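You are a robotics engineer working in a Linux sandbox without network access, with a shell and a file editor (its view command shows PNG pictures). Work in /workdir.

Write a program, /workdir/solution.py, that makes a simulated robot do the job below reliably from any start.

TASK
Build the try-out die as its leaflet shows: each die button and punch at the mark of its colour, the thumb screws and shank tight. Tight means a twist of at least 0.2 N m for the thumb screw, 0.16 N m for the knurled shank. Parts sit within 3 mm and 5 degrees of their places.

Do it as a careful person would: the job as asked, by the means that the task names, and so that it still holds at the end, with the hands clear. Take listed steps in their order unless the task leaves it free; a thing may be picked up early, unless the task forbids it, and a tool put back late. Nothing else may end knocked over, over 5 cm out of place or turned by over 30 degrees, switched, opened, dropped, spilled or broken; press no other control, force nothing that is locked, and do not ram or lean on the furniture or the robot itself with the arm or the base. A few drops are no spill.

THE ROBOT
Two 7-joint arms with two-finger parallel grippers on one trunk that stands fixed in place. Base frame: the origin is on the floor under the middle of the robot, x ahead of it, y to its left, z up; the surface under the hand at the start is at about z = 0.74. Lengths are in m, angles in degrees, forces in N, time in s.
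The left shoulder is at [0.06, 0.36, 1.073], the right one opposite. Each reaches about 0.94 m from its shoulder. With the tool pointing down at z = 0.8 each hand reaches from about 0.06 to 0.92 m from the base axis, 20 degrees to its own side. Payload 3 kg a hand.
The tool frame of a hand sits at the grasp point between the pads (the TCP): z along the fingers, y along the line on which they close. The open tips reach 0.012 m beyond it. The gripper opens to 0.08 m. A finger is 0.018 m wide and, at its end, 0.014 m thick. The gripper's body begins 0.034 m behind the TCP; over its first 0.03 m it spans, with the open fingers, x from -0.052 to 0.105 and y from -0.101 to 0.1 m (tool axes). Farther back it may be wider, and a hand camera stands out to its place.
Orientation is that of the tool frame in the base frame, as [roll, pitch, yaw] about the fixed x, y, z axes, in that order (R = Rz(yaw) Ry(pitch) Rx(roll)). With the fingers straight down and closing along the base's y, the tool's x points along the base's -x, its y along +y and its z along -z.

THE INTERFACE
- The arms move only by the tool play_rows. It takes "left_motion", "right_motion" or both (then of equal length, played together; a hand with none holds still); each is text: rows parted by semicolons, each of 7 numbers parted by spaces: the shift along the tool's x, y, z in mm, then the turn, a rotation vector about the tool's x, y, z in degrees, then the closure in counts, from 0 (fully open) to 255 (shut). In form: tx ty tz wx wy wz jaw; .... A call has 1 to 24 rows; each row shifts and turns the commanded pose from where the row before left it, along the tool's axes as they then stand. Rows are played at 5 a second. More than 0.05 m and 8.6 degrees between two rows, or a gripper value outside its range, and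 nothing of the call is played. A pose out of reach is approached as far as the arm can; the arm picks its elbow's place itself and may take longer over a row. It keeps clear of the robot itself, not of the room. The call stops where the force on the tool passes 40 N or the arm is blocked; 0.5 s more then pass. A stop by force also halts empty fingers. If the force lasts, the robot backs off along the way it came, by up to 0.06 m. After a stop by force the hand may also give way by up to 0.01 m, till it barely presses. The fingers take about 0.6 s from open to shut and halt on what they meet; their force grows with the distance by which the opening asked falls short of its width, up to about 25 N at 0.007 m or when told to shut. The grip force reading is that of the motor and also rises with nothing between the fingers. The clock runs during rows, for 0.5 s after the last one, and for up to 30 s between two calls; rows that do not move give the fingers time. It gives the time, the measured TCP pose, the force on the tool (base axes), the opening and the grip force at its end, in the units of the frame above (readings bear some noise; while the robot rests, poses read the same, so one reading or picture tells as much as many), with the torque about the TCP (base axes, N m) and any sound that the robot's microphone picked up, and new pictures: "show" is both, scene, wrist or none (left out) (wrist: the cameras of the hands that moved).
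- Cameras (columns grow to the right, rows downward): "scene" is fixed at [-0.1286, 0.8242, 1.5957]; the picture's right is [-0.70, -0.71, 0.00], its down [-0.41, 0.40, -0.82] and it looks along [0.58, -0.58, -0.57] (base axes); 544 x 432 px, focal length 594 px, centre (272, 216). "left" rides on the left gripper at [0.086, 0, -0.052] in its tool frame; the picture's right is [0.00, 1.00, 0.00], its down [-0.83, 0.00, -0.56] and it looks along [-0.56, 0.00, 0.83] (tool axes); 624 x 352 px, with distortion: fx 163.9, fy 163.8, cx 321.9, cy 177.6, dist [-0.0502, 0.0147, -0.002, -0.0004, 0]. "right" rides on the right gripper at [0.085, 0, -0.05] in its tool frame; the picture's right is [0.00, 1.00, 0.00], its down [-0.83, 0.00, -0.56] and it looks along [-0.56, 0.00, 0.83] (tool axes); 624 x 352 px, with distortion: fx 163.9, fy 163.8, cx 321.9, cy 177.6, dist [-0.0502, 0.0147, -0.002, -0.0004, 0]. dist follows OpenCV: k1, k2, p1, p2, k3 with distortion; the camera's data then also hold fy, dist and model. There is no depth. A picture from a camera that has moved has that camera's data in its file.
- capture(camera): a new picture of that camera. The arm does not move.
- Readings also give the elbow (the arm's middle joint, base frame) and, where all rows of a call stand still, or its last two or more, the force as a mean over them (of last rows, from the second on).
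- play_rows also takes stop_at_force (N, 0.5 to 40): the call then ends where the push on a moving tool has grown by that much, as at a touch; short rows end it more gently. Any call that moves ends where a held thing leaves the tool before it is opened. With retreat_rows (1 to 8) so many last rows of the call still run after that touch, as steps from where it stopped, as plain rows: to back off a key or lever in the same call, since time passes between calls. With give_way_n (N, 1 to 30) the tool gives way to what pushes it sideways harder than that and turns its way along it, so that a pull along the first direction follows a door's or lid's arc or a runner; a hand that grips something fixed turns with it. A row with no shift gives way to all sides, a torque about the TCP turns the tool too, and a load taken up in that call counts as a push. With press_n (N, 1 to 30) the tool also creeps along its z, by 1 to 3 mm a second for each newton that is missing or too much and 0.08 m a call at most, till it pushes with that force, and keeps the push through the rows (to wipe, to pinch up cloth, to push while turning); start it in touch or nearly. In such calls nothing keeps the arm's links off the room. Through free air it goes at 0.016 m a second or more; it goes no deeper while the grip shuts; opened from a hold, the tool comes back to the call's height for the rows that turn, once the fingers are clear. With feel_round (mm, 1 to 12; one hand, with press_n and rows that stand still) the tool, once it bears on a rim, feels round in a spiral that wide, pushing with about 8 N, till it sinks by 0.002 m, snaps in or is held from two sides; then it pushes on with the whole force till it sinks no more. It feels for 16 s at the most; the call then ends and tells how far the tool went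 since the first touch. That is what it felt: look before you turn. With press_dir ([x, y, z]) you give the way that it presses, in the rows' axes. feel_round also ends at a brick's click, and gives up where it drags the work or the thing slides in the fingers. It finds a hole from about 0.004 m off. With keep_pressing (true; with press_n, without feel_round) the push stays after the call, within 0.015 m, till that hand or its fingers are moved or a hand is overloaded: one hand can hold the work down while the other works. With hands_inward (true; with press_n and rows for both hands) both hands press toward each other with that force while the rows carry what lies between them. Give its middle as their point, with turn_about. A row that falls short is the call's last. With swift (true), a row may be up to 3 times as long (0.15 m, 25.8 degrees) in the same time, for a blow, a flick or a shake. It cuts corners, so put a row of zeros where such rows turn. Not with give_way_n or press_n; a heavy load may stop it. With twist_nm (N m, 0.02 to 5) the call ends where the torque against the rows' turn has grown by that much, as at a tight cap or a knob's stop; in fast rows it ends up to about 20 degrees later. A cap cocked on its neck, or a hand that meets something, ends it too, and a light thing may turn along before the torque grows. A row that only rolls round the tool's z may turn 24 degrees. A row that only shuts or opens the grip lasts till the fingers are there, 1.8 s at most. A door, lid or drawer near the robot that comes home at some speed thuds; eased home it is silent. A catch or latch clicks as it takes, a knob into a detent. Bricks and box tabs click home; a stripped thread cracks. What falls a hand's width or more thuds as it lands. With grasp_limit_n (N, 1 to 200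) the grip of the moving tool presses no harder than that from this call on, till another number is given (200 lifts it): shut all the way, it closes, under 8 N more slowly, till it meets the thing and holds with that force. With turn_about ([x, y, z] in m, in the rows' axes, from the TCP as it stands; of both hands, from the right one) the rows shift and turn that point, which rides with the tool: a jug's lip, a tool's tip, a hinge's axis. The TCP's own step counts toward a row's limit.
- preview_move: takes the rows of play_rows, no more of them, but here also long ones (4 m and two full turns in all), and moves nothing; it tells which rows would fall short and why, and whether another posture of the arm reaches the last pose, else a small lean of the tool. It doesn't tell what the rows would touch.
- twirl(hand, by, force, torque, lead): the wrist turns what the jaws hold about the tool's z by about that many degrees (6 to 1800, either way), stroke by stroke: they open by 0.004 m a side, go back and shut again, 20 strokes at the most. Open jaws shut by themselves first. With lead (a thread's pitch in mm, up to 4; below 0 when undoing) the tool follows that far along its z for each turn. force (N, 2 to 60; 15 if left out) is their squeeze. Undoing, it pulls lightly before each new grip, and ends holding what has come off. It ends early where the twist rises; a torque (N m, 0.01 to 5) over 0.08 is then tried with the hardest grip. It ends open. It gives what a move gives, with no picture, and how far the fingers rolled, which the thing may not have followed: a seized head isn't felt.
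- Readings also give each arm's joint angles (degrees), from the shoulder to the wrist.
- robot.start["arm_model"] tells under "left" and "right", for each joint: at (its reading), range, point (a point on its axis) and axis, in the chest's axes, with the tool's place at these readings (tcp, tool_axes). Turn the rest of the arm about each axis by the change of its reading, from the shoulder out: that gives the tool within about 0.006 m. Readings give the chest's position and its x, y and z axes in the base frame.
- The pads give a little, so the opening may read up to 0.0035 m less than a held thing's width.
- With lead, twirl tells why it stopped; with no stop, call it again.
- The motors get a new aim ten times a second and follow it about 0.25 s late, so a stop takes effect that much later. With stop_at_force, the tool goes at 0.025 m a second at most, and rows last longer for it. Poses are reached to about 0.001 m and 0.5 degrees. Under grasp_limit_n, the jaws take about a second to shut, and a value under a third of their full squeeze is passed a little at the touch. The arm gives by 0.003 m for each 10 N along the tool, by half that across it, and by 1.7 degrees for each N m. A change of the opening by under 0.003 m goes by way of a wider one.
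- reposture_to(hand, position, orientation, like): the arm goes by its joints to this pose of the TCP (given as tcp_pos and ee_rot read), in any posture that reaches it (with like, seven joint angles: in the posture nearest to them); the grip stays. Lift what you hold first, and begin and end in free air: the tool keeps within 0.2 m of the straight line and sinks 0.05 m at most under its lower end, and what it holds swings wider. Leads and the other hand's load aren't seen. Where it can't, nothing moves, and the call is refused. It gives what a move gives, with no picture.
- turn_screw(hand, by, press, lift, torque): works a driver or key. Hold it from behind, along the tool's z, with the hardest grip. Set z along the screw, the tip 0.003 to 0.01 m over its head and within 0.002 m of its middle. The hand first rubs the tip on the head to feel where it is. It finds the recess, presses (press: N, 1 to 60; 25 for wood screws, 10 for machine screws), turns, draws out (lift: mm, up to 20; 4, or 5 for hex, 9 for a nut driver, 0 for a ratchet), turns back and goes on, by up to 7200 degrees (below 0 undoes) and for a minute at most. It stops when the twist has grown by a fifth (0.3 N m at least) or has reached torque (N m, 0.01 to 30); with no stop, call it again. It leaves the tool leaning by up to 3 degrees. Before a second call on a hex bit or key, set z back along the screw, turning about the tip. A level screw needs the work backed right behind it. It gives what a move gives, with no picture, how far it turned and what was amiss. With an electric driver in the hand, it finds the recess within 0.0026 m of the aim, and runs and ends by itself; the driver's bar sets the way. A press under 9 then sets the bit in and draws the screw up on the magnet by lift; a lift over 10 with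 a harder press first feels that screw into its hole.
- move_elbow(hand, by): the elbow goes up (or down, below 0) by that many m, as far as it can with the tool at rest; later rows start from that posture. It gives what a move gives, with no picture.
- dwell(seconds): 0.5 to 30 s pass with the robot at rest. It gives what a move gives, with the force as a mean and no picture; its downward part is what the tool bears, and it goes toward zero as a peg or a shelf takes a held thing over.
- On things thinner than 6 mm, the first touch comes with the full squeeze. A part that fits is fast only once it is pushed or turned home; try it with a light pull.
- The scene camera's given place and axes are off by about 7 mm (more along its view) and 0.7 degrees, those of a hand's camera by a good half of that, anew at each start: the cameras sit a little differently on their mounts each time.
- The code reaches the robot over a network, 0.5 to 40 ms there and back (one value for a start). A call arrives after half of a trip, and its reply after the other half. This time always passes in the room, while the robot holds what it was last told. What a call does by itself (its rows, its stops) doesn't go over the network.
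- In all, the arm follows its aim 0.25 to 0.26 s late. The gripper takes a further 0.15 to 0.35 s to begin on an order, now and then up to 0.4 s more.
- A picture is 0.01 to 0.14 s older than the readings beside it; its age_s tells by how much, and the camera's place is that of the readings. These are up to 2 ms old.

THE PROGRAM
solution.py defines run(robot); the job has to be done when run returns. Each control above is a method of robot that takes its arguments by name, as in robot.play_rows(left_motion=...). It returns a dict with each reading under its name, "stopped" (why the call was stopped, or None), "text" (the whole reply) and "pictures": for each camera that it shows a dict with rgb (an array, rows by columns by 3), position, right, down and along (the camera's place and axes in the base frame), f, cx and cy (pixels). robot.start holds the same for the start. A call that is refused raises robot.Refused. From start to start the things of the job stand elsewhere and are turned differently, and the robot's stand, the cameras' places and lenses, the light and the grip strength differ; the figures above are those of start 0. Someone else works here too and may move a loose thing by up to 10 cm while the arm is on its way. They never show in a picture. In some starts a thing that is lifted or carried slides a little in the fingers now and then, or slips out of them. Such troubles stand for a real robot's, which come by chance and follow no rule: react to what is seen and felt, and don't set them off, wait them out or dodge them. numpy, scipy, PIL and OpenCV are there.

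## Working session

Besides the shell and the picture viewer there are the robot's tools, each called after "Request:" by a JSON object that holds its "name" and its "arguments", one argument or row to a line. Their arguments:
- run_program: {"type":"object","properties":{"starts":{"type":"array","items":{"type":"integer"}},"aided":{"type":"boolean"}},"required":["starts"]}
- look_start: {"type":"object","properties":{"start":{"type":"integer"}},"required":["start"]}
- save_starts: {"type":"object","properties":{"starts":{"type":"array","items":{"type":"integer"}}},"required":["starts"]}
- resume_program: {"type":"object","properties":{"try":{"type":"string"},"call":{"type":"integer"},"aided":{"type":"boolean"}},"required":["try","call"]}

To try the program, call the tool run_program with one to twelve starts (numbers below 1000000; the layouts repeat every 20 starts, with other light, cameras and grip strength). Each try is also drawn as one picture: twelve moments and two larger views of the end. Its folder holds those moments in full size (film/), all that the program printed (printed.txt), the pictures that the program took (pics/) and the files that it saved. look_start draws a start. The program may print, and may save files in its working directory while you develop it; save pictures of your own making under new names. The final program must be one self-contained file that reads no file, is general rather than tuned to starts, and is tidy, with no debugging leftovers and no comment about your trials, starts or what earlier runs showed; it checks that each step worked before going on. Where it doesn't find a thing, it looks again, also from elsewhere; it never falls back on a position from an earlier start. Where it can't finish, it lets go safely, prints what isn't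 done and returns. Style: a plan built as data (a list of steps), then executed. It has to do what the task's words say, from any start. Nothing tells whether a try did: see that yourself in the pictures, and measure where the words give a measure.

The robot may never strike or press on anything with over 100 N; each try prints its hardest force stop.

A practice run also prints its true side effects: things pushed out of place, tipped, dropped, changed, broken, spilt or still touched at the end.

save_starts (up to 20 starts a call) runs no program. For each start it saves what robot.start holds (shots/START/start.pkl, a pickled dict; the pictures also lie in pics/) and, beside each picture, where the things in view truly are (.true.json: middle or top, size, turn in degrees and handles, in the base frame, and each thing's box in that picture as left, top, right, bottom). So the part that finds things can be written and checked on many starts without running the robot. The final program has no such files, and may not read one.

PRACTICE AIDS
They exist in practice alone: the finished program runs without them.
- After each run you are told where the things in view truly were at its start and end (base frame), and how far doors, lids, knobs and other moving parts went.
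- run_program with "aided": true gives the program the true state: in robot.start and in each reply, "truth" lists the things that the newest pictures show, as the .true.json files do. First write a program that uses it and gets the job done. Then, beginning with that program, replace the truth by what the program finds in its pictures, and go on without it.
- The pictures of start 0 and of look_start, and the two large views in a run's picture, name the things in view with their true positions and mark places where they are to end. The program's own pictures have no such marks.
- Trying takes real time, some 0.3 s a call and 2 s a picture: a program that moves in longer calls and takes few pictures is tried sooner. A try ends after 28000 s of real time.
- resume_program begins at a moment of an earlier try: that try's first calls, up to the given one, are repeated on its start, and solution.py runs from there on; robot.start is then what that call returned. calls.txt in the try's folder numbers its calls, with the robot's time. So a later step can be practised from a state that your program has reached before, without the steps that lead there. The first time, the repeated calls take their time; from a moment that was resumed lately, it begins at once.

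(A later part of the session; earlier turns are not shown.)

```bash
cd /workdir && cat src/70_job.py; cat dev/logtail.py dev/cheat.py dev/lg.sh dev/rl.py
```

```text
# ------------------------------------------------------------------ the job

@dataclasses.dataclass(frozen=True)
class Seat:
    """Where a part belongs, in mm on the part that carries it."""

    kind: Kind
    carrier: Kind
    x: float
    z: float
    slide: float  # how far it goes down from where it first engages
    fall: float   # how much of that it may go by itself
    thread: float = 0  # how far it is then screwed in

    def pose(self, scene):
        return next(body.pose for body in scene.die if body.kind is self.carrier) @ frame((self.x * MM, 0, self.z * MM))

    def target(self, scene):
        poses = self.pose(scene) @ likenesses(self.kind)
        return Target(poses, np.zeros(len(poses)), self.slide * MM, self.fall * MM)

    def holds(self, part, scene):
        """Whether that part sits here, the right way round."""
        pose = self.pose(scene)
        turned = min(angle_between(part.pose[:3, 0], way[:3, 0]) for way in pose @ likenesses(self.kind))
        off = part.middle - apply(pose, part.shape.middle)
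        off[2] -= np.clip(off[2], -self.thread * MM, 0)
        return norm(off) < 2.8 * MM and part.tilt < (10 if self.thread else 4.5) and (self.kind.is_round or turned < 3)


class Job:
    """The robot at work. Each step checks its outcome and raises Trouble where that is not right."""

    def __init__(self, robot):
        self.robot, self.arms = robot, [Arm(robot, "left"), Arm(robot, "right")]
        self.scene = None
        self.fitted = {}    # the part in each seat
        self.origin = None  # where the part in the hand came from

    # moving

    def travel(self, arm, target):
        """Brings a hand to a pose through free air, once the other one is out of the way."""
        if target is not arm.rest:
            self.rest([other for other in self.arms if other is not arm])
        arm.move(*route(arm, target, self.scene), pace=0.012 if arm.load else 0.03)
        if arm.stopped:
            raise Trouble(arm.stopped)
        arm.raise_elbow()
        if mismatch(arm.pose, target) > 8 * MM:
            raise Trouble(f"the {arm.name} hand fell short")

    def rest(self, arms=None):
        for arm in arms or self.arms:
            if not arm.at_rest:
                self.travel(arm, arm.rest)

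    def back_off(self, arm):
        """Lifts a hand out from among the things, by the way that keeps it clearest of them."""
        directions = UP, -arm.pose[:3, 2], UP - arm.pose[:3, 2], UP - self.scene.bench.pose[:3, 0]
        shifts = [0 * UP] + [unit(direction) * run for run in (0.02, 0.04, 0.07, 0.11) for direction in directions]
        ways = [np.array([arm.pose, *along_lines([arm.pose, shifted(arm.pose, shift)], 8 * MM, 8)]) for shift in shifts]
        bodies = self.scene.bodies()
        costs = [np.minimum(crowding(hand(arm.width), way, bodies, True)[1:], 15).sum() / 3 + 20 * norm(shift)
                 for way, shift in zip(ways, shifts)]
        costs += trouble_at(arm, hand(OPEN, 2.5) + hand(arm.width, 2.5), np.array([way[-1] for way in ways]), bodies)
        if np.argmin(costs) and not arm.at_rest:
            arm.play(ways[np.argmin(costs)][1:])

    # looking

    def overview(self, scatter=0.0):
        """Pictures of the whole bench, from over its front edge and from over its middle."""
        bench, views = self.scene.bench.pose, []
        stations = [((-0.21, y, 0.21), yaw) for y, yaw in zip(np.arange(-0.5, 0.51, 0.2), itertools.cycle((-25, 25)))]
        stations += [((0, y, 0.23), -90 if y > 0.05 else 90) for y in np.arange(0.58, -0.5, -0.145)]
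        shift = DICE.uniform(-scatter, scatter, 3) * (0.5, 1, 0.2)
        for arm in self.arms:
            arm.grip(OPEN)
            for place, yaw in stations:
                eye = apply(bench, place + shift)
                if arm is min(self.arms, key=lambda arm: arm.distance(eye)):
                    poses = np.array([frame(eye, bench[:3, :3]) @ turn("z", angle) for angle in (yaw, -yaw, 0)])
                    poses = poses @ DOWN @ frame(-arm.camera.mount[:3, 3])
                    for pose in poses[trouble_at(arm, hand(OPEN, 2.5), poses, self.scene.bodies()) < 3][:1]:
                        self.travel(arm, pose)
                        views.append(arm.look())
        return views

    def look_at(self, place, count=3):
        """Close views of a place, each from another side."""
        arm, views = min(self.arms, key=lambda arm: max(arm.distance(place), 0.7) + 0.08 * arm.at_rest), []
        arm.grip(OPEN)
        for _ in range(count):
            self.travel(arm, viewpoint(arm, place, self.scene, views))
            views.append(arm.look())
        return views

    def survey(self):
        self.scene = Scene([arm.look() for arm in self.arms])
        views = self.overview()
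        self.scene.find_fixtures(views)
        self.scene.find_parts(views)

    def inspect(self, kind, near):
        """The loose part of this kind that is nearest to a place, just seen close up, and the views of it."""
        scene = self.scene
        for _ in range(4):
            if all(part.kind is not kind for part in scene.loose):
                views = self.overview(0.07)
                scene.find_die(views)
                scene.find_parts(views)
            known = [part for part in scene.loose if part.kind is kind]
            if not known:
                break
            expected = min(known, key=lambda part: norm(part.middle - near))
            views = self.look_at(expected.sight)
            if scene.die[0].distance(expected.middle) < 0.1 and norm((expected.middle - scene.die[0].middle)[:2]) < 0.11:
                scene.find_die(views)
            scene.find_parts(views, expected.middle, 0.12)
            for part in sorted(scene.loose, key=lambda part: norm(part.middle - expected.middle)):
                if part.kind is kind and part not in known and norm(part.middle - expected.middle) < 0.04:
                    return part, views
            scene.loose = [part for part in scene.loose if part is not expected]
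        raise Trouble(f"no {kind.name} is to be seen")

    # handling

    def take(self, part, views, transfer):
        """Grips a part, after a last look at it, and lifts it."""
        arm, scene = transfer.arm, self.scene
        arm.grip(transfer.opening)
        self.travel(arm, shifted(transfer.grasp, transfer.shifts[-1]))
        view, before = arm.look(), part.middle
        if likeness(part, [Backdrop(view, scene.bodies(but=[part]))]) < -0.05:
            raise Trouble(f"the {part.kind.name} is no longer where it was")
        align([([part], freedom(1, 1))], [*views, view, view], scene.bodies(), (2, 1.5))
        grasp = shifted(transfer.grasp, part.middle - before)
        way = [shifted(grasp, shift) for shift in transfer.shifts]
        arm.settle(way[-1], 1.2 * MM)
        arm.move(*way[-2::-1], grasp, pace=5 * MM, stop_at_force=8)
        if not arm.stopped:
            arm.settle(grasp, 0.8 * MM)
        if mismatch(arm.pose, grasp) > 3 * MM:
            raise Trouble(f"something is in the way of the fingers at the {part.kind.name}")
        arm.grip(0)
        if not -3.5 * MM < arm.width - transfer.width < 2 * MM:
            arm.grip(transfer.opening)
            raise Trouble(f"the fingers did not close on the {part.kind.name}")
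        offset = (inverse(arm.pose) @ grasp)[:3, 3] * (1, 0, 1)
        arm.load, self.origin = Body(part.kind, shifted(transfer.hold, offset)), part.pose
        scene.loose.remove(part)
        arm.move(*way, pace=4 * MM)
        if arm.stopped:
            raise Trouble(arm.stopped)
        self.check_load(arm)

    def check_load(self, arm):
        """Looks how the part sits in the fingers. Gives the view."""
        view = arm.look()
        held = Body(arm.load.kind, arm.pose @ arm.load.pose)
        lock_on([held], freedom(1, 0.2, 1, 0.3, 2, 0.2, arm.pose[:3, :3]), [view], [])
        arm.load.pose = inverse(arm.pose) @ held.pose
        return view

    def lower(self, arm, goal, slide, fall):
        """Lowers the held part to a pose, feeling round where it meets a rim. Tells whether it got there."""
        tool = goal @ inverse(arm.load.pose)
        arm.settle(shifted(tool, UP * (slide + 3 * MM)))
        for attempt in range(4):
            if attempt:
                arm.play([arm.pose] * 5, press_n=8, feel_round=4, press_dir=(-arm.pose[2, :3]).tolist())
            rest = arm.pose[2, 3] - tool[2, 3] - fall
            if rest > 0:
                arm.move(shifted(arm.pose, -UP * (rest + 0.5 * MM)), pace=2 * MM, give_way_n=2, stop_at_force=10)
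            if arm.pose[2, 3] - tool[2, 3] - fall < 2 * MM:
                return True
            if not slide:
                break
        return False

    def let_go(self, arm, goal):
        """Opens the fingers a little and lifts them off the part, which is then expected at that pose."""
        part, arm.load = Body(arm.load.kind, arm.pose @ arm.load.pose), None
        arm.grip(min(arm.width + 10 * MM, OPEN))
        self.scene.loose.append(part)
        self.back_off(arm)
        part.pose = goal

    def put(self, arm, find_target):
        """Brings the held part to a target, which may shift as the die is seen better, and lets it go there."""
        scene, name = self.scene, arm.load.kind.name
        for _ in range(3):
            target = find_target()
            cost, index, fall = plan_release(arm, arm.load.pose, arm.width, target, scene.bodies())
            if cost >= BLOCKED:
                raise Trouble(f"there is no room to put the {name} down as it is held")
            self.travel(arm, shifted(target.poses[index] @ inverse(arm.load.pose), UP * (target.slide + 0.015)))
            view = self.check_load(arm)
            if norm((target.poses[index] - scene.die[0].pose)[:2, 3]) < 0.08:
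                scene.find_die([view], [Body(arm.load.kind, arm.pose @ arm.load.pose)])
            goal = find_target().poses[index]
            if mismatch(shifted(goal, UP * (target.slide + 0.015)), arm.pose @ arm.load.pose) < 8 * MM:
                if self.lower(arm, goal, target.slide, fall) or not target.slide:
                    return self.let_go(arm, goal)
                arm.move(shifted(arm.pose, UP * (view.tool - arm.pose)[2, 3]), pace=4 * MM, give_way_n=2)
        raise Trouble(f"the {name} does not go in")

    def advance(self, part, views, seat=None):
        """Takes a part to its seat, else to where it can be gripped better, else puts aside what is in its way."""
        scene, bodies = self.scene, self.scene.bodies(but=[part])
        goals = [(0, seat.target(scene))] * bool(seat) if seat else []
        goals += [(7, target) for target in resting_places(part, scene)]
        transfer = plan_best(self.arms, part, goals, bodies)
        if transfer.cost < BLOCKED:
            self.take(part, views, transfer)
            if seat and transfer.target is goals[0][1]:
                return self.put(transfer.arm, lambda: seat.target(scene))
            return self.put(transfer.arm, lambda: transfer.target)
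        raise Trouble(f"the {part.kind.name} cannot be gripped")

    # the steps

    def draw_shoe(self):
        """Draws the shoe by its posts to where the hands that bring the parts reach it well."""
        scene, shoe = self.scene, self.scene.die[0]
        for _ in range(3):
            if not (drag := plan_drag(self.arms, scene)):
                return
            post, shift = drag
            grasps, bodies = shifted(SPINS @ DOWN, apply(shoe.pose, post + UP * 0.085)), scene.bodies(but=[shoe])
            costs = np.array([trouble_at(arm, hand(0.03, 2), grasps, bodies)
                              + trouble_at(arm, hand(0.03, 2), shifted(grasps, shift), bodies)
                              + np.abs(grasps[:, :3, 0] @ unit(shift)) + norm(grasps[:, :3, 0] - arm.pose[:3, 0]) / 5
                              for arm in self.arms])
            if costs.min() >= BLOCKED:
                return
            arm, grasp = self.arms[costs.min(1).argmin()], grasps[costs.min(0).argmin()]
            self.travel(arm, shifted(grasp, UP * 0.05))
            scene.find_die([arm.look()])
            top = apply(shoe.pose, post + UP * 0.085)
            if norm(top - grasp[:3, 3]) < 5 * MM:
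                arm.grip(0.03)
                arm.move(frame(top, grasp[:3, :3]), pace=5 * MM, stop_at_force=10)
                arm.grip(0)
                if arm.width > 8 * MM:
                    arm.move(*(shifted(arm.pose, by) for by in (UP * 4 * MM, UP * 4 * MM + shift, shift)), pace=5 * MM)
                    shoe.pose = shifted(shoe.pose, (arm.pose[:3, 3] - top) * (1, 1, 0))
                arm.grip(0.03)
                arm.move(shifted(arm.pose, UP * 0.06), pace=0.01)
            scene.find_die(self.look_at(shoe.pose[:3, 3] + UP * 0.08, 2))

    def fit(self, seat):
        """Goes on till a part is seen to sit in its seat."""
        scene = self.scene
        for _ in range(6):
            part, views = self.inspect(seat.kind, seat.pose(scene)[:3, 3])
            if seat.holds(part, scene):
                scene.loose.remove(part)
                scene.die.append(part)
                self.fitted[seat] = part
                return
            self.advance(part, views, seat)
        raise Trouble(f"the {seat.kind.name} does not come to sit in its place")

    def tighten(self, seat, lead, torque):
        """Twirls a threaded part in till it resists with that torque."""
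        scene, part = self.scene, self.fitted[seat]
        top = apply(part.pose, UP * part.shape.high[2])
        top[:2] = seat.pose(scene)[:2, 3]
        grasps = shifted(SPINS @ DOWN, top + UP * (1 if part.kind is SCREW else -3) * MM)
        costs = np.array([trouble_at(arm, hand(0.036), grasps, scene.bodies()) + np.abs(arm.linkage.solve(grasps)[0][:, 6] + 45) / 60
                          + 10 * arm.distance(part.middle) for arm in self.arms])
        arm, grasp = self.arms[costs.min(1).argmin()], grasps[costs.min(0).argmin()]
        self.travel(arm, shifted(grasp, UP * 0.03))
        arm.grip(0.036)
        arm.settle(grasp)
        for _ in range(4):
            reply = arm.read(self.robot.twirl(hand=arm.name, by=1080, force=15, torque=torque, lead=lead))
            if arm.stopped:
                break
        arm.opening = arm.width
        self.back_off(arm)
        self.look_at(top, 2)

    def recover(self):
        """Puts back what a hand still holds and gets the hands clear."""
        for arm in self.arms:
            if arm.load and arm.width > 4 * MM:
                poses = self.origin @ likenesses(arm.load.kind)
                with contextlib.suppress(Trouble, self.robot.Refused):
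                    self.put(arm, lambda: Target(poses, np.zeros(len(poses)), 0.03, 2 * MM))
            if arm.load:
                pose = arm.pose @ arm.load.pose
                self.let_go(arm, shifted(pose, UP * (BENCH_Z + 0.012 - pose[2, 3])))
            elif self.scene:
                self.back_off(arm)

    def attempt(self, step):
        for _ in range(5):
            try:
                step.action(self, *step.arguments)
                return True
            except (Trouble, self.robot.Refused) as trouble:
                print(f"{step.name}: {trouble}")
                self.recover()
        return False


Step = collections.namedtuple("Step", "name action arguments", defaults=[()])

SCREW_SEATS = [Seat(SCREW, TOP_PLATE, x, 0, 16, 6, 8) for x in SCREW_HOLES]
SHANK_SEAT = Seat(SHANK, TOP_PLATE, 0, 24, 2, 0, 8)
SEATS = [
    *(Seat(kind, SHOE, x, 14, 8, 4) for kind, x in zip(BUTTONS, STATIONS)),
    *(Seat(COLLAR, SHOE, x, 22, 82, 48) for x in POSTS),
    Seat(GUIDE_PLATE, SHOE, 0, 38, 66, 12),
    *(Seat(SPRING, SHOE, x, 48, 56, 20) for x in POSTS),
    Seat(PUNCH_PLATE, SHOE, 0, 78, 26, 2),
    *(Seat(kind, GUIDE_PLATE, x, 1, 51, 8) for kind, x in zip(PUNCHES, STATIONS)),
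    Seat(TOP_PLATE, PUNCH_PLATE, 0, 12, 8, 2),
    *SCREW_SEATS,
]
PLAN = [
    Step("find the parts", Job.survey),
    Step("bring the die shoe within reach", Job.draw_shoe),
    *(Step(f"fit the {seat.kind.name}", Job.fit, (seat,)) for seat in SEATS),
    *(Step("tighten the thumb screw", Job.tighten, (seat, 1.0, 0.3)) for seat in SCREW_SEATS),
    Step("fit the knurled shank", Job.fit, (SHANK_SEAT,)),
    Step("tighten the knurled shank", Job.tighten, (SHANK_SEAT, 1.25, 0.25)),
    Step("take the hands away", Job.rest),
]


def run(robot):
    job = Job(robot)
    for index, step in enumerate(PLAN):
        if not job.attempt(step):
            print("Not done: " + "; ".join(step.name for step in PLAN[index:-1]))
            job.attempt(PLAN[-1])
            return
    print("The die is built.")


# ---- dev logging
import pickle as _pk,time as _tm,traceback as _tb,builtins as _bi
np.set_printoptions(precision=2,suppress=True,linewidth=200)
_L=open('log.txt','w');_V=open('views.pkl','wb');_S=dict(t=0,n=0,depth=0,truth=[],job=None,last=None,trouble=[])
def _log(*a): _bi.print('%6.1f'%_S['t'],'  '*_S['depth'],*a,file=_L,flush=True)
def print(*a): _log('PRINT',*a);_S['trouble'].append(' '.join(map(str,a))[:110])
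def _pr(p): return '%s y%.1f t%.1f'%((p[:3,3]*1000).round(1),heading(p[:,0]),angle_between(p[:3,2],UP))
def _err(b):
    c=[t for t in _S['truth'] if t['name']==b.kind.name]
    if not c: return f'{b.kind.name} {_pr(b.pose)}'
    t=min(c,key=lambda t:norm(b.middle-t['centre']));return f"{b.kind.name} {_pr(b.pose)} err {((b.middle-t['centre'])/MM).round(1)} trueT {t['tilt']}"
class _R:
    def __init__(s,r): s.r=r;s.start=r.start;s.Refused=r.Refused
    def __getattr__(s,n):
        def f(**k):
            r=getattr(s.r,n)(**k);_S['t']=r.get('t',_S['t'])
            if n=='capture':
                a=next(a for a in _S['job'].arms if a.name==k['camera']);p=dict(r['pictures'][a.name]);p['rgb']=cv2.imencode('.png',p['rgb'])[1];_S['truth']=r.get('truth') or [];sc=_S['job'].scene
                _pk.dump(dict(arm=a.name,pic=p,tool=a.pose,width=a.width,truth=r.get('truth'),joints=a.joints,t=_S['t'],mount=a.camera.mount,load=a.load and (a.load.kind.name,a.load.pose),
                  scene=sc and [[(b.kind.name,b.pose) for b in g] for g in ([sc.bench],sc.fixtures,sc.die,sc.loose)]),_V);_V.flush();_log('. view',_S['n']);_S['n']+=1
            elif n!='dwell':
                h=k.get('hand') or ('left' if 'left_motion' in k else 'right');o={a:b for a,b in k.items() if 'motion' not in a and a not in('hand','press_dir')};x=[l for l in r['text'].split('\n') if l and not l.startswith(('t:','left_','right_','chest','left joints','right joints','stops so'))]
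                _log('.',n[:5],h[0],k.get(h+'_motion','').count(';')+1,*[f'{a[:5]}={b}' for a,b in o.items()],(np.array(r[h+'_tcp_pos'])*1000).round(1),'F',r[h+'_wrist_force'],'w',round(r[h+'_grip_width']*1000,1),*([np.round(r[h+'_joint angles'])] if not o else []),*(['!!']+x if x else []))
            return r
        return f
def _wrap(owner,name,post=None):
    g=globals();f=g[name] if owner is None else getattr(owner,name)
    def w(*a,**k):
        t=_tm.process_time()
        if not post: _log(name,*[x.kind.name for x in a if hasattr(x,'kind')])
        _S['depth']+=1
        try: r=f(*a,**k)
        finally: _S['depth']-=1
        if post: _log(name,post(r,*a),'(%.1fs)'%(_tm.process_time()-t))
        return r
    if owner is None: g[name]=w
    else: setattr(owner,name,w)
for _n in 'take put let_go recover overview clear_way'.split():
    if hasattr(Job,_n): _wrap(Job,_n)
_wrap(None,'plan_transfer',lambda T,arms,p,*a:_err(p)+(' BLOCKED' if T.cost>=BLOCKED else f' {T.arm.name} cost {T.cost:.1f} lean {angle_between(T.grasp[:3,2],-UP):.0f} hold {_pr(T.hold)} out {(np.array(T.shifts[-1])/MM).round()}'))
_wrap(None,'plan_drag',lambda r,*a:r)
_wrap(None,'plan_release',lambda r,*a:'cost %.1f fall %.0f'%(r[0],r[2]/MM)) if 0 else 0
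_wrap(Scene,'find_die',lambda r,s,*a:_err(s.die[0]))
_wrap(Scene,'find_parts',lambda r,s,*a:'missing '+str([k.name for k in (collections.Counter(PARTS)-collections.Counter(b.kind for b in s.die+s.loose)).elements()]))
_wrap(Job,'check_load',lambda r,j,a,*x:_err(Body(a.load.kind,a.pose@a.load.pose))+' hold '+_pr(a.load.pose))
_wrap(Job,'lower',lambda r,*a:r)
_wrap(Seat,'holds',lambda r,seat,p,sc:f'{r} {_err(p)} off {((p.middle-apply(seat.pose(sc),p.shape.middle))/MM).round(1)}')
_wrap(None,'lock_on',lambda r,b,*a:'%s %.2f'%(b[0].kind.name,r))
def _state(a,**k):
    sc=_S['job'].scene;return dict(arm=a.name,tool=a.pose,width=a.width,opening=a.opening,joints=a.joints,t=_S['t'],load=a.load and (a.load.kind.name,a.load.pose),scene=sc and [[(b.kind.name,b.pose) for b in g] for g in ([sc.bench],sc.fixtures,sc.die,sc.loose)],**k)
_route=route
def route(a,tg,sc):
    try: return _route(a,tg,sc)
    except Trouble: _pk.dump(_state(a,target=tg),_V);raise
_att=Job.attempt
def _a(s,step):
    _log('STEP',step.name,'cpu %.0f'%_tm.process_time());return _att(s,step)
Job.attempt=_a
_init=Job.__init__
def _i(s,r): _S['job']=s;_init(s,r)
Job.__init__=_i
_run=run
def run(robot):
    _pk.dump(dict(robot.start),_V);t=_tm.process_time()
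    try: _run(_R(robot))
    except Exception: _log(_tb.format_exc());_S['trouble'].append('CRASH '+_tb.format_exc()[-150:])
    _bi.print('cpu %.0f'%(_tm.process_time()-t),len(_S['trouble']),[x[:60] for x in _S['trouble'][-2:]])


# ---- dev only: lean on the truth so that later steps can be practised
def _true(kind,near):
    c=[t for t in _S['truth'] if t['name']==kind.name];return min(c,key=lambda t:norm(near-t['centre'])) if c else None
_fp=Scene.find_parts
def _f(s,views,place=None,radius=1.):
    old=min(s.loose,key=lambda p:norm(p.middle-place)) if place is not None else None
    _fp(s,views,place,radius)
    if old is None or norm((old.middle-s.die[0].middle)[:2])>.08: return
    t=_true(old.kind,old.middle)
    if t and norm(old.middle-t['centre'])<.003 and not any(p.kind is old.kind and p is not old and norm(p.middle-t['centre'])<.0018 and p.tilt<4 for p in s.loose):
        _log('CHEAT',[_err(p) for p in s.loose if norm(p.middle-old.middle)<.05]);s.loose=[p for p in s.loose if norm(p.middle-old.middle)>.03]+[Body(old.kind,old.pose if old.tilt<90 else old.pose@likenesses(old.kind)[24])]
    for p in list(s.loose):
        t=_true(p.kind,p.middle)
        if norm((p.middle-s.die[0].middle)[:2])<.1 and s.die[0].distance(p.middle*(1,1,0)+UP*.75)<0 and p.kind is not old.kind and not(t and norm(p.middle-t['centre'])<.02): _log('CHEAT ghost',_err(p));s.loose.remove(p)
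Scene.find_parts=_f
# usage: lg.sh run start from to [q]   (q: hide motion lines)
f=/workdir/runs/$1_start$2/log.txt
sed -e 's/\(left\|right\) joints allow[^]]*\]//; s/stops so far: [0-9]*, the hardest at [0-9]* N//; s/!! *$//; s/the force on the tool//; s/(the readings.*//; s/; the commanded.*//; s/  */ /g; s/\. / /g' $f | awk -v a=$3 -v b=$4 '$1>=a && $1<=b' | { if [ -n "$5" ]; then grep -v ' view [0-9]' | grep -v 'play_[^!]*$'; else cat; fi; } | cut -c1-190
exec(open('/workdir/dev/load.py').read())
KINDS={k.name:k for k in (*PARTS,SHOE,TRAY,BOARD,BENCH,UNSEEN)}
class Run:
    def __init__(s,run,n):
        f=open(f'/workdir/runs/{int(run):03d}_start{n}/views.pkl','rb');s.start=pickle.load(f);s.D=[];s.X=[]
        try:
            while 1:
                d=pickle.load(f);(s.D if 'pic' in d else s.X).append(d)
        except Exception: pass
        s.arms={k:Arm(s,k) for k in('left','right')}
    def view(s,i):
        d=s.D[i];p=dict(d['pic']);p['rgb']=cv2.imdecode(p['rgb'],1);c=s.arms[d['arm']].camera;c.mount=[e for e in s.D if e['arm']==d['arm']][-1]['mount']
        v=View(p,c,d['tool'],d['width']);v.d=d;return v
    def scene(s,d):
        if not isinstance(d,dict): d=s.D[d]
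        sc=Scene.__new__(Scene);g=[[Body(KINDS[n],p.copy()) for n,p in x] for x in d['scene']];sc.bench=g[0][0];sc.fixtures,sc.die,sc.loose=g[1:];return sc
    def arm(s,d):
        if not isinstance(d,dict): d=s.D[d]
        a=s.arms[d['arm']];a.pose,a.joints,a.width=d['tool'],d['joints'],d['width'];a.opening=d.get('opening',d['width']);a.load=d['load'] and Body(KINDS[d['load'][0]],d['load'][1]);return a
```

```bash
cd /workdir && sh dev/lg.sh 015 40 1560 9999 q | head -120
```

```text
1563.9  twirl r 1 by=1080 force=15 torqu=0.3 lead=1.0 [588 -97.9 868.4] F [0.3, 0.5, 0.9] w 37.7 !! fingers rolled: 430.0 strokes: 5 stopped: the twist at the wrist rose to the torque asked 
1573.4 STEP tighten the thumb screw cpu 221
1649.5  twirl r 1 by=1080 force=15 torqu=0.3 lead=1.0 [588.4 -2.2 871.5] F [-0.7, -0.4, 0.2] w 38.3 !! fingers rolled: 1070.0 strokes: 7
1714.4  twirl r 1 by=1080 force=15 torqu=0.3 lead=1.0 [588.4 -1.6 868.5] F [0.8, -0.6, 0.3] w 38.0 !! fingers rolled: 900.0 strokes: 6
1751.1  twirl r 1 by=1080 force=15 torqu=0.3 lead=1.0 [588.2 -2.4 867.9] F [-0.2, 0.4, 0.6] w 37.9 !! fingers rolled: 195.0 strokes: 4 stopped: the twist at the wrist rose to the torque aske
1761.1 STEP fit the knurled shank cpu 222
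1780.0 find_parts missing [] (0.7s)
1780.0 holds False knurled shank [698.1 186.3 751.8] y0.3 t0.0 off [ 112.1 235.2 -102.5] (0.0s)
1780.0 plan_transfer knurled shank [698.1 186.3 751.8] y0.3 t0.0 left cost 0.1 lean 0 hold [-0 0 36.] y180.0 t180.0 out [ 0 0 30.] (0.4s)
1780.0 take knurled shank
1795.7 lock_on knurled shank 0.53 (0.1s)
1795.7 check_load knurled shank [699.8 187.3 781.1] y30.3 t1.1 hold [-2 0 36.7] y-179.9 t179.1 (0.4s)
1795.7 put
1803.8 lock_on knurled shank 0.56 (0.1s)
1803.8 check_load knurled shank [586.5 -49.1 871.3] y14.4 t1.9 hold [-1.8 0.3 36.3] y-179.9 t178.7 (0.4s)
1803.8 lock_on die shoe 0.53 (3.0s)
1803.8 find_die die shoe [588.1 -49.7 740 ] y89.4 t0.0 err [ 0.1 0.3 -0.5] trueT 0 (3.0s)
1810.3 lower True (0.0s)
1810.3 let_go
1824.6 lock_on die shoe 0.52 (7.9s)
1824.6 find_die die shoe [587.8 -49.4 740 ] y89.4 t0.0 err [-0.2 0.6 -0.5] trueT 0 (7.9s)
1824.6 find_parts missing ['knurled shank'] (0.2s)
1824.6 overview
1892.1 lock_on die shoe 0.61 (2.0s)
1892.1 find_die die shoe [588.1 -49.8 740 ] y89.5 t0.0 err [ 0.1 0.2 -0.5] trueT 0 (2.3s)
1892.1 find_parts missing ['knurled shank'] (1.8s)
1892.1 PRINT fit the knurled shank: no knurled shank is to be seen
1892.1 recover
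1892.1 overview
1963.9 lock_on die shoe 0.59 (29.1s)
1963.9 find_die die shoe [588 -49.8 740 ] y89.5 t0.0 err [ 0 0.2 -0.5] trueT 0 (29.4s)
1963.9 find_parts missing ['knurled shank'] (1.8s)
1963.9 PRINT fit the knurled shank: no knurled shank is to be seen
1963.9 recover
1963.9 overview
2042.5  play_ r 13 [574.6 -3.4 900.1] F [0.2, 0.0, 0.5] w 80.3 [ 25 26 11 109 -10 46 19.] !! stopped in row 13 (right hand): passed its limit at 43 N 
2042.5 PRINT fit the knurled shank: stopped in row 13 (right hand): passed its limit at 43 N 
2042.5 recover
2042.5 overview
2092.8  play_ r 12 [ 604.2 -108.1 896.9] F [1.5, -5.1, -1.5] w 74.5 [ 33 22 -8 116 4 43 13.] !! stopped in row 9 (right hand): passed its limit at 49 N 
2092.8 PRINT fit the knurled shank: stopped in row 9 (right hand): passed its limit at 49 N 
2092.8 recover
2092.8 overview
2114.6  move_ l 1 by=0.016181612525106637 [709.7 207.8 906.1] F [-0.2, -0.4, -0.3] w 80.1
2142.9 PRINT fit the knurled shank: the right hand fell short
2142.9 recover
2142.9 PRINT Not done: fit the knurled shank; tighten the knurled shank
2142.9 STEP take the hands away cpu 295
2149.0  move_ r 1 by=0.03842461670727371 [ 351.4 -393 1068 ] F [0.0, 0.8, -0.1] w 79.8
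2149.0 PRINT take the hands away: the right hand fell short
2149.0 recover
```

```bash
cd /workdir && cat dev/load.py dev/train.py dev/label.py dev/export.py; ls -la data | head -30; du -sh data runs
```

```text
import glob,pickle,sys,time
for f in sorted(glob.glob('/workdir/src/*.py')): exec(compile(open(f).read(),f,'exec'))
np.set_printoptions(precision=2,suppress=True,linewidth=200)
class Fake: pass
View.rgb=property(lambda v:120*v.light**(1/2.2))
def load(n,run='01[23]',only=None):
    D=pickle.load(open(glob.glob(f'/workdir/runs/{run}_start{n}/data.pkl')[0],'rb'));r=Fake();r.start=D['start'];arms={k:Arm(r,k) for k in('left','right')};views=[]
    for v in D['views']:
        if only and v['tag']!=only: continue
        p=dict(v['pic']);p['rgb']=cv2.imdecode(p['rgb'],1);w=View(p,arms[v['arm']].camera,v['tool'],v['width']);w.d=v;views.append(w)
    truth=[]
    for v in D['views']:
        for t in v['truth'] or []:
            if not any(norm(np.subtract(t['centre'],s['centre']))<.003 and s['name']==t['name'] for s in truth): truth.append(t)
    return arms,views,truth
def overlay(v,bodies,sc=2,about=None,half=40,others=()):
    im=np.clip(v.rgb[...,::-1],0,255).astype('uint8');im=cv2.resize(im,None,fx=sc,fy=sc,interpolation=cv2.INTER_CUBIC)
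    for b in bodies:
        X=match_edges(v,b,[*bodies,*others],2)[0]
        for u in (v.project(X)+0.5)*sc-0.5: cv2.circle(im,(int(round(u[0])),int(round(u[1]))),1 if sc>1 else 0,(255,0,255),-1)
    if about is not None:
        u=np.clip(v.project(about),half,(624-half,352-half)).astype(int);im=im[(u[1]-half)*sc:(u[1]+half)*sc,(u[0]-half)*sc:(u[0]+half)*sc]
    else: im=im[:250*sc]
    return im[::-1,::-1]
def grid(ims,cols):
    while len(ims)%cols: ims.append(ims[0]*0)
    return np.vstack([np.hstack(ims[i:i+cols]) for i in range(0,len(ims),cols)])
def pr(p): return '%s y%.1f t%.1f'%((p[:3,3]*1000).round(1),heading(p[:,1])-90,angle_between(p[:3,2],UP))
def mesh(x,y,z): return np.stack(np.meshgrid(x,y,z,indexing='ij'),-1)
PAL=np.array([(90,90,90),(140,120,100),(60,120,60),(160,60,20),(190,190,150),(60,20,60),(0,100,255),(0,200,230),(0,0,200),(0,0,0),(255,255,255)]+[(255,0,255)]*5,'uint8')
def seg(v,sc=2,about=None,half=40):
    im=(v.colours.astype('f').T@PAL[:11]).reshape(352,624,3).astype('uint8');im=cv2.resize(im,None,fx=sc,fy=sc,interpolation=cv2.INTER_NEAREST)
    if about is not None:
        u=np.clip(v.project(about),half,(624-half,352-half)).astype(int);im=im[(u[1]-half)*sc:(u[1]+half)*sc,(u[0]-half)*sc:(u[0]+half)*sc]
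    else: im=im[:250*sc]
    return im[::-1,::-1]
def strip(views,p,n=7,half=30,sc=3,bodies=()):
    vs=sorted([v for v in views if v.frames(v.project(p)) and v.behind_hand(unit(p-v.eye)[None])[0]>1],key=lambda v:norm(v.eye-p))[:n]
    a=[overlay(v,bodies,sc,p,half) for v in vs];b=[seg(v,sc,p,half) for v in vs];z=[np.zeros((2*half*sc,2*half*sc,3),'uint8')]*(n-len(a));return a+z+b+z
import numpy as np,cv2,glob,sys,time,pickle,os
from scipy.linalg.blas import sgemm
cv2.setNumThreads(0)
def acc(a,b,c): sgemm(1.,b.T,a.T,1.,c.T,overwrite_c=1)
class Net:
    def __init__(s,C,share):
        r=np.random.default_rng(0);s.down=[1,2,3,3,3] if share else [1,2,3,7,8];s.up=[6,5,4,4] if share else [6,5,4,9]
        s.W=[(r.normal(size=(9,3 if i==0 else C,C))*np.sqrt((2 if i not in(4,5,6,9) else 1)/(9*(3 if i==0 else C)))).astype('f') for i in range(7 if share else 10)]+[(r.normal(size=(C,13))*.1).astype('f')]
        s.b=[np.zeros(w.shape[-1],'f') for w in s.W]
    def conv(s,x,i):
        N,H,W,C=x.shape;p=np.zeros((N,H+2,W+2,C),'f');p[:,1:-1,1:-1]=x;p=p.reshape(-1,C);w=s.W[i];O=w.shape[-1];m=len(p)-2*(W+3)
        y=np.empty((len(p),O),'f');y[:]=s.b[i];off=[a*(W+2)+b for a in range(3) for b in range(3)]
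        for a in range(0,m,4096):
            e=min(m,a+4096)
            for k,o in enumerate(off): acc(p[o+a:o+e],w[k],y[a:e])
        y=np.maximum(y.reshape(N,H+2,W+2,O)[:,:H,:W],0)
        def back(g):
            G=np.zeros((N,H+2,W+2,O),'f');np.multiply(g,y>0,out=G[:,:H,:W]);G=G.reshape(-1,O);s.gb[i]+=np.ones(len(G),'f')@G;d=np.zeros_like(p);wt=np.ascontiguousarray(w.transpose(0,2,1))
            for a in range(0,m,4096):
                e=min(m,a+4096)
                for k,o in enumerate(off):
                    s.gW[i][k]+=p[o+a:o+e].T@G[a:e]
                    if i: acc(G[a:e],wt[k],d[o+a:o+e])
            return d.reshape(N,H+2,W+2,C)[:,1:-1,1:-1]
        return y,back
    def level(s,x,l):
        a,b1=s.conv(x,s.down[l])
        if l==4: return a,b1
        c,b2=s.level(pool(a)*.25,l+1);y,b3=s.conv(a+up(c),s.up[l])
        def back(g):
            g=b3(g);return b1(g+up(b2(pool(g))*.25))
        return y,back
    def __call__(s,x):
        a,b1=s.conv(x,0);h,b2=s.level(a,0);hf=h.reshape(-1,h.shape[-1])
        def back(g):
            s.gW=[np.zeros_like(w) for w in s.W];s.gb=[np.zeros_like(w) for w in s.b]
            s.gW[-1]+=(g@hf).T;s.gb[-1]+=g.sum(1);b1(b2((g.T@s.W[-1].T).reshape(h.shape)))
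        return s.W[-1].T@hf.T+s.b[-1][:,None],back
def pool(a): a=a[:,::2]+a[:,1::2];return a[:,:,::2]+a[:,:,1::2]
def up(a): return a.repeat(2,2).repeat(2,1)
MIX=np.array([[1/3,4,0],[1/3,-4,-4],[1/3,0,4]],'f')
def feats(rgb): return np.log((rgb+10)/100).astype('f')@MIX
def index(files):
    D=[np.load(f,mmap_mode='r') for f in files];S=[]
    for k,(f,d) in enumerate(zip(files,D)):
        g=f[:-4]+'.idx'
        if not os.path.exists(g) or os.path.getmtime(g)<os.path.getmtime(f):
            s=[]
            for i,im in enumerate(d):
                c=im[...,3]&15
                for j in range(3,11):
                    n,_,st,ce=cv2.connectedComponentsWithStats((c==j).astype('uint8'))
                    s+=[(i,*ce[q],j,st[q,4]) for q in range(1,n) if st[q,4]>25]
            pickle.dump(s,open(g,'wb'))
        S+=[(k,*r) for r in pickle.load(open(g,'rb'))]
    S=np.array(S);p=np.array([0,0,0,.6,1,.8,.3,.6,.5,1.2,2])[S[:,4].astype(int)]*np.minimum(S[:,5],500)**.6
    return D,S,np.cumsum(p)/p.sum()
def batch(I,r,n,Z=64,aug=True):
    D,S,P=I;X=[];Y=[]
    for _ in range(n):
        k,i,x,y,c,area=S[np.searchsorted(P,r.random())];j=24+np.sqrt(area)/2*(c<7)
        if r.random()<.2: x,y=r.uniform(0,624),r.uniform(0,260)
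        z=int(Z*np.exp(r.uniform(-.25,.2))) if aug and r.random()<.3 else Z
        x=int(np.clip(x+r.uniform(-j,j)-z/2,0,624-z));y=int(np.clip(y+r.uniform(-j,j)-z/2,0,352-z))
        a=np.array(D[int(k)][int(i),y:y+z,x:x+z]);im=a[...,:3].astype('f')/.8;l=a[...,3]
        if z!=Z: im=np.maximum(cv2.resize(im,(Z,Z),interpolation=cv2.INTER_CUBIC),0);l=cv2.resize(l,(Z,Z),interpolation=cv2.INTER_NEAREST_EXACT)
        if aug:
            if r.random()<.25: im=cv2.GaussianBlur(im,(0,0),r.uniform(.3,.8))
            m=im.mean(-1,keepdims=True);im=np.maximum(m+(im-m)*np.float32(np.exp(r.normal()*.08)),0)
            im=120*(im/120)**np.float32(np.exp(r.normal()*.06))*np.exp(r.normal()*.13+r.normal(size=3)*.012).astype('f')
            if r.random()<.3: im=np.maximum(im+r.standard_normal(im.shape,'f')*np.float32(r.uniform(0,2.5)),0)
            if r.random()<.5: im,l=im[:,::-1],l[:,::-1]
            if r.random()<.5: q=r.integers(4);im,l=np.rot90(im,q),np.rot90(l,q)
        X.append(im);Y.append(l)
    return feats(np.array(X)),np.array(Y).ravel()
CW=np.array([.25,1,1,1,1,1,1,1.5,1.5,1.7,1.7,0,0,0,0,0],'f')
def loss(z,y):
    c=y&15;w=CW[c];c=np.minimum(c,10);p=np.exp(z[:11]-z[:11].max(0));p/=p.sum(0);i=np.arange(len(c));L=-(w*np.log(p[c,i]+1e-9)).mean()
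    p[c,i]-=1;g=np.zeros_like(z);g[:11]=p*w;m=np.flatnonzero((c>=7)&(w>0));q=1/(1+np.exp(-np.clip(z[11:,m],-20,20)));t=np.array([y[m]&16>0,y[m]&32>0]);g[11:,m]=q-t
    return L,g/len(c)
def evaluate(net,I):
    r=np.random.default_rng(1);M=np.zeros((16,11));E=[]
    for _ in range(60):
        x,y=batch(I,r,8,aug=False);z=net(x)[0];np.add.at(M,(y&15,z[:11].argmax(0)),1);m=((y&15)>=7)&((y&15)<15);E+=list((z[11,m]>0)==(y[m]&16>0))
    M=M[:11];return ' '.join('%.0f'%v for v in 100*np.diag(M)/(M.sum(0)+M.sum(1)-np.diag(M)+1))+' end %.1f'%(100*np.mean(E))
if __name__=='__main__':
    name,C,share,secs,lr=sys.argv[1],int(sys.argv[2]),int(sys.argv[3]),float(sys.argv[4]),float(sys.argv[5]);net=Net(C,share)
    if len(sys.argv)>6: net.W,net.b=pickle.load(open(sys.argv[6],'rb'))
    F=sorted(glob.glob('/workdir/data/*.npy'));val=F[3::10];T=index([f for f in F if f not in val or os.environ.get('ALL')]);V=index(val);r=np.random.default_rng(int(time.time()))
    P=net.W+net.b;m=[0*p for p in P];v=[0*p for p in P];t0=time.time();it=0;Ls=[];nxt=.25
    while (u:=(time.time()-t0)/secs)<1:
        x,y=batch(T,r,8);z,back=net(x);L,g=loss(z,y);back(g);it+=1;Ls.append(L);a=lr*min(1,it/200)*min(1,(1.003-u)*1.5);G=net.gW+net.gb
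        k=min(1,1/np.sqrt(sum(float((g*g).sum()) for g in G)))
        for p,g,mm,vv in zip(P,G,m,v):
            g=g*k;mm+=.1*(g-mm);vv+=.005*(g*g-vv);p-=a*(mm/(np.sqrt(vv/(1-.995**it))+1e-8)+.02*p*(p.ndim>1))
        if u>nxt: nxt+=.25;print(it,'%.3f'%np.mean(Ls[-500:]),evaluate(net,V),flush=True);pickle.dump((net.W,net.b),open(f'/workdir/data/{name}.net','wb'))
    print(it,'%.3f'%np.mean(Ls[-500:]),evaluate(net,V));pickle.dump((net.W,net.b),open(f'/workdir/data/{name}.net','wb'))
exec(open('/workdir/dev/dims.py').read().split("def prim")[0])
def cls(k):
    n=k.name
    for i,w in ((1,'bench'),(2,'tray'),(2,'board'),(3,'shoe'),(4,'guide'),(5,'punch plate'),(6,'top plate'),(7,'gold'),(7,'brass'),(8,'spring'),(9,'black'),(9,'shank'),(10,'silver'),(10,'screw')):
        if w in n: return i
    return 0
def labels(v,B,unsure=()):
    "class + 16*end + 32*bore; 15 = ignore"
    rays=v.camera.rays@v.pose[:3,:3].T.astype('f');eye=v.eye;depth=np.full(len(rays),np.inf,'f');lab=np.zeros(len(rays),'uint8')
    for b in B:
        d=b.hit(eye,rays);m=d<depth
        if not m.any(): continue
        depth[m]=d[m];c=np.full(m.sum(),cls(b.kind),'uint8')
        if b.kind.is_round:
            L=apply(inverse(b.pose),eye+rays[m]*d[m,None]);end=(np.abs(L[:,2]-b.shape.high[2])<5e-5)|(np.abs(L[:,2])<5e-5);c+=(16*end).astype('uint8')
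            for x,y,z0,z1,r in b.shape.holes: c+=(32*(end&(norm(L[:,:2])<r)&(L[:,2]<z1+1e-4))).astype('uint8')
        if b.kind is LEAFLET_STAND: c[apply(inverse(b.pose),eye+rays[m]*d[m,None])[:,0]>.002]=15
        lab[m]=c
    for b in unsure: lab[b.hit(eye,rays,.006)<depth]=15
    lab[v.fingers.hit(eye,rays,2.5*MM)<depth-.004]=15;lab[v.fingers.hit(eye,rays,0)<depth]=15;lab[v.fingers.hit(eye,rays,-2.5*MM)<depth]=0
    lab[rays@v.tool[:3,2]<.33]=15
    return lab.reshape(v.rgb.shape[:2])
PAL=np.array([(90,90,90),(140,120,100),(60,120,60),(160,60,20),(190,190,150),(60,20,60),(0,100,255),(0,200,230),(0,0,200),(0,0,0),(255,255,255)]+[(255,0,255)]*5,'uint8')
def pack(v): return np.clip(v.rgb*.8+.5,0,255).astype('uint8')
if __name__=='__main__':
  for n in map(int,sys.argv[1:]):
    views,B=gt(n);arms=load(n)[0]
    for a in arms.values():
        w=[v for v in views if hasattr(v,'d') and v.d['arm']==a.name]
        if w: a.camera.mount=w[0].camera.mount;views.append(a.first_view)
    np.save(f'data/s{n}.npy',np.array([np.dstack([pack(v),labels(v,B)]) for v in views]))
import pickle,sys,numpy as np,zlib,base64,textwrap
W,b=pickle.load(open(sys.argv[1],'rb'));v=np.concatenate([x.ravel() for p in zip(W,b) for x in p]);q=np.rint(np.arcsinh(v*10)*20);assert abs(q).max()<128
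t=base64.b64encode(zlib.compress(q.astype('int8').tobytes(),9)).decode();L=[t[i:i+120] for i in range(0,len(t),120)]
open('/workdir/src/90_network.py','w').write('\n\n# ------------------------------------------------------------------ the weights of network(), packed\n\nNETWORK = """\n'+'\n'.join(L)+'\n"""\n');print(len(v),len(L),v.std())
total 779828
drwxr-xr-x  2 agent agent     4096 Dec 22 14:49 .
drwxr-xr-x 11 agent agent     4096 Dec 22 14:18 ..
-rw-r--r--  1 agent agent    59018 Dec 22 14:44 a.net
-rw-r--r--  1 agent agent    59018 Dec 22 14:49 a1.net
-rw-r--r--  1 agent agent    49971 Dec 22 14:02 b.net
-rw-r--r--  1 agent agent    26536 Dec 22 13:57 s0.idx
-rw-r--r--  1 agent agent 42172544 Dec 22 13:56 s0.npy
-rw-r--r--  1 agent agent    27436 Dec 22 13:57 s1.idx
-rw-r--r--  1 agent agent 42172544 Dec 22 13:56 s1.npy
-rw-r--r--  1 agent agent    25576 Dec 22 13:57 s10.idx
-rw-r--r--  1 agent agent 42172544 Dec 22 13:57 s10.npy
-rw-r--r--  1 agent agent    25756 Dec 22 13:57 s12.idx
-rw-r--r--  1 agent agent 42172544 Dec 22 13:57 s12.npy
-rw-r--r--  1 agent agent    25636 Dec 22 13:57 s13.idx
-rw-r--r--  1 agent agent 43929728 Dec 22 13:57 s13.npy
-rw-r--r--  1 agent agent    27016 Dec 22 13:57 s14.idx
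-rw-r--r--  1 agent agent 42172544 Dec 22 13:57 s14.npy
-rw-r--r--  1 agent agent    24856 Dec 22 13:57 s15.idx
-rw-r--r--  1 agent agent 42172544 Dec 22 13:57 s15.npy
-rw-r--r--  1 agent agent    27436 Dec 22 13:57 s16.idx
-rw-r--r--  1 agent agent 42172544 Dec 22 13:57 s16.npy
-rw-r--r--  1 agent agent    25336 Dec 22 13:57 s17.idx
-rw-r--r--  1 agent agent 42172544 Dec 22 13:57 s17.npy
-rw-r--r--  1 agent agent    24196 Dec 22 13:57 s18.idx
-rw-r--r--  1 agent agent 42172544 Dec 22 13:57 s18.npy
-rw-r--r--  1 agent agent    26296 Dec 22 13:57 s19.idx
-rw-r--r--  1 agent agent 42172544 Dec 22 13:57 s19.npy
-rw-r--r--  1 agent agent    26176 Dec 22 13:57 s2.idx
-rw-r--r--  1 agent agent 42172544 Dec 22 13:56 s2.npy
762M	data
1.4G	runs
```

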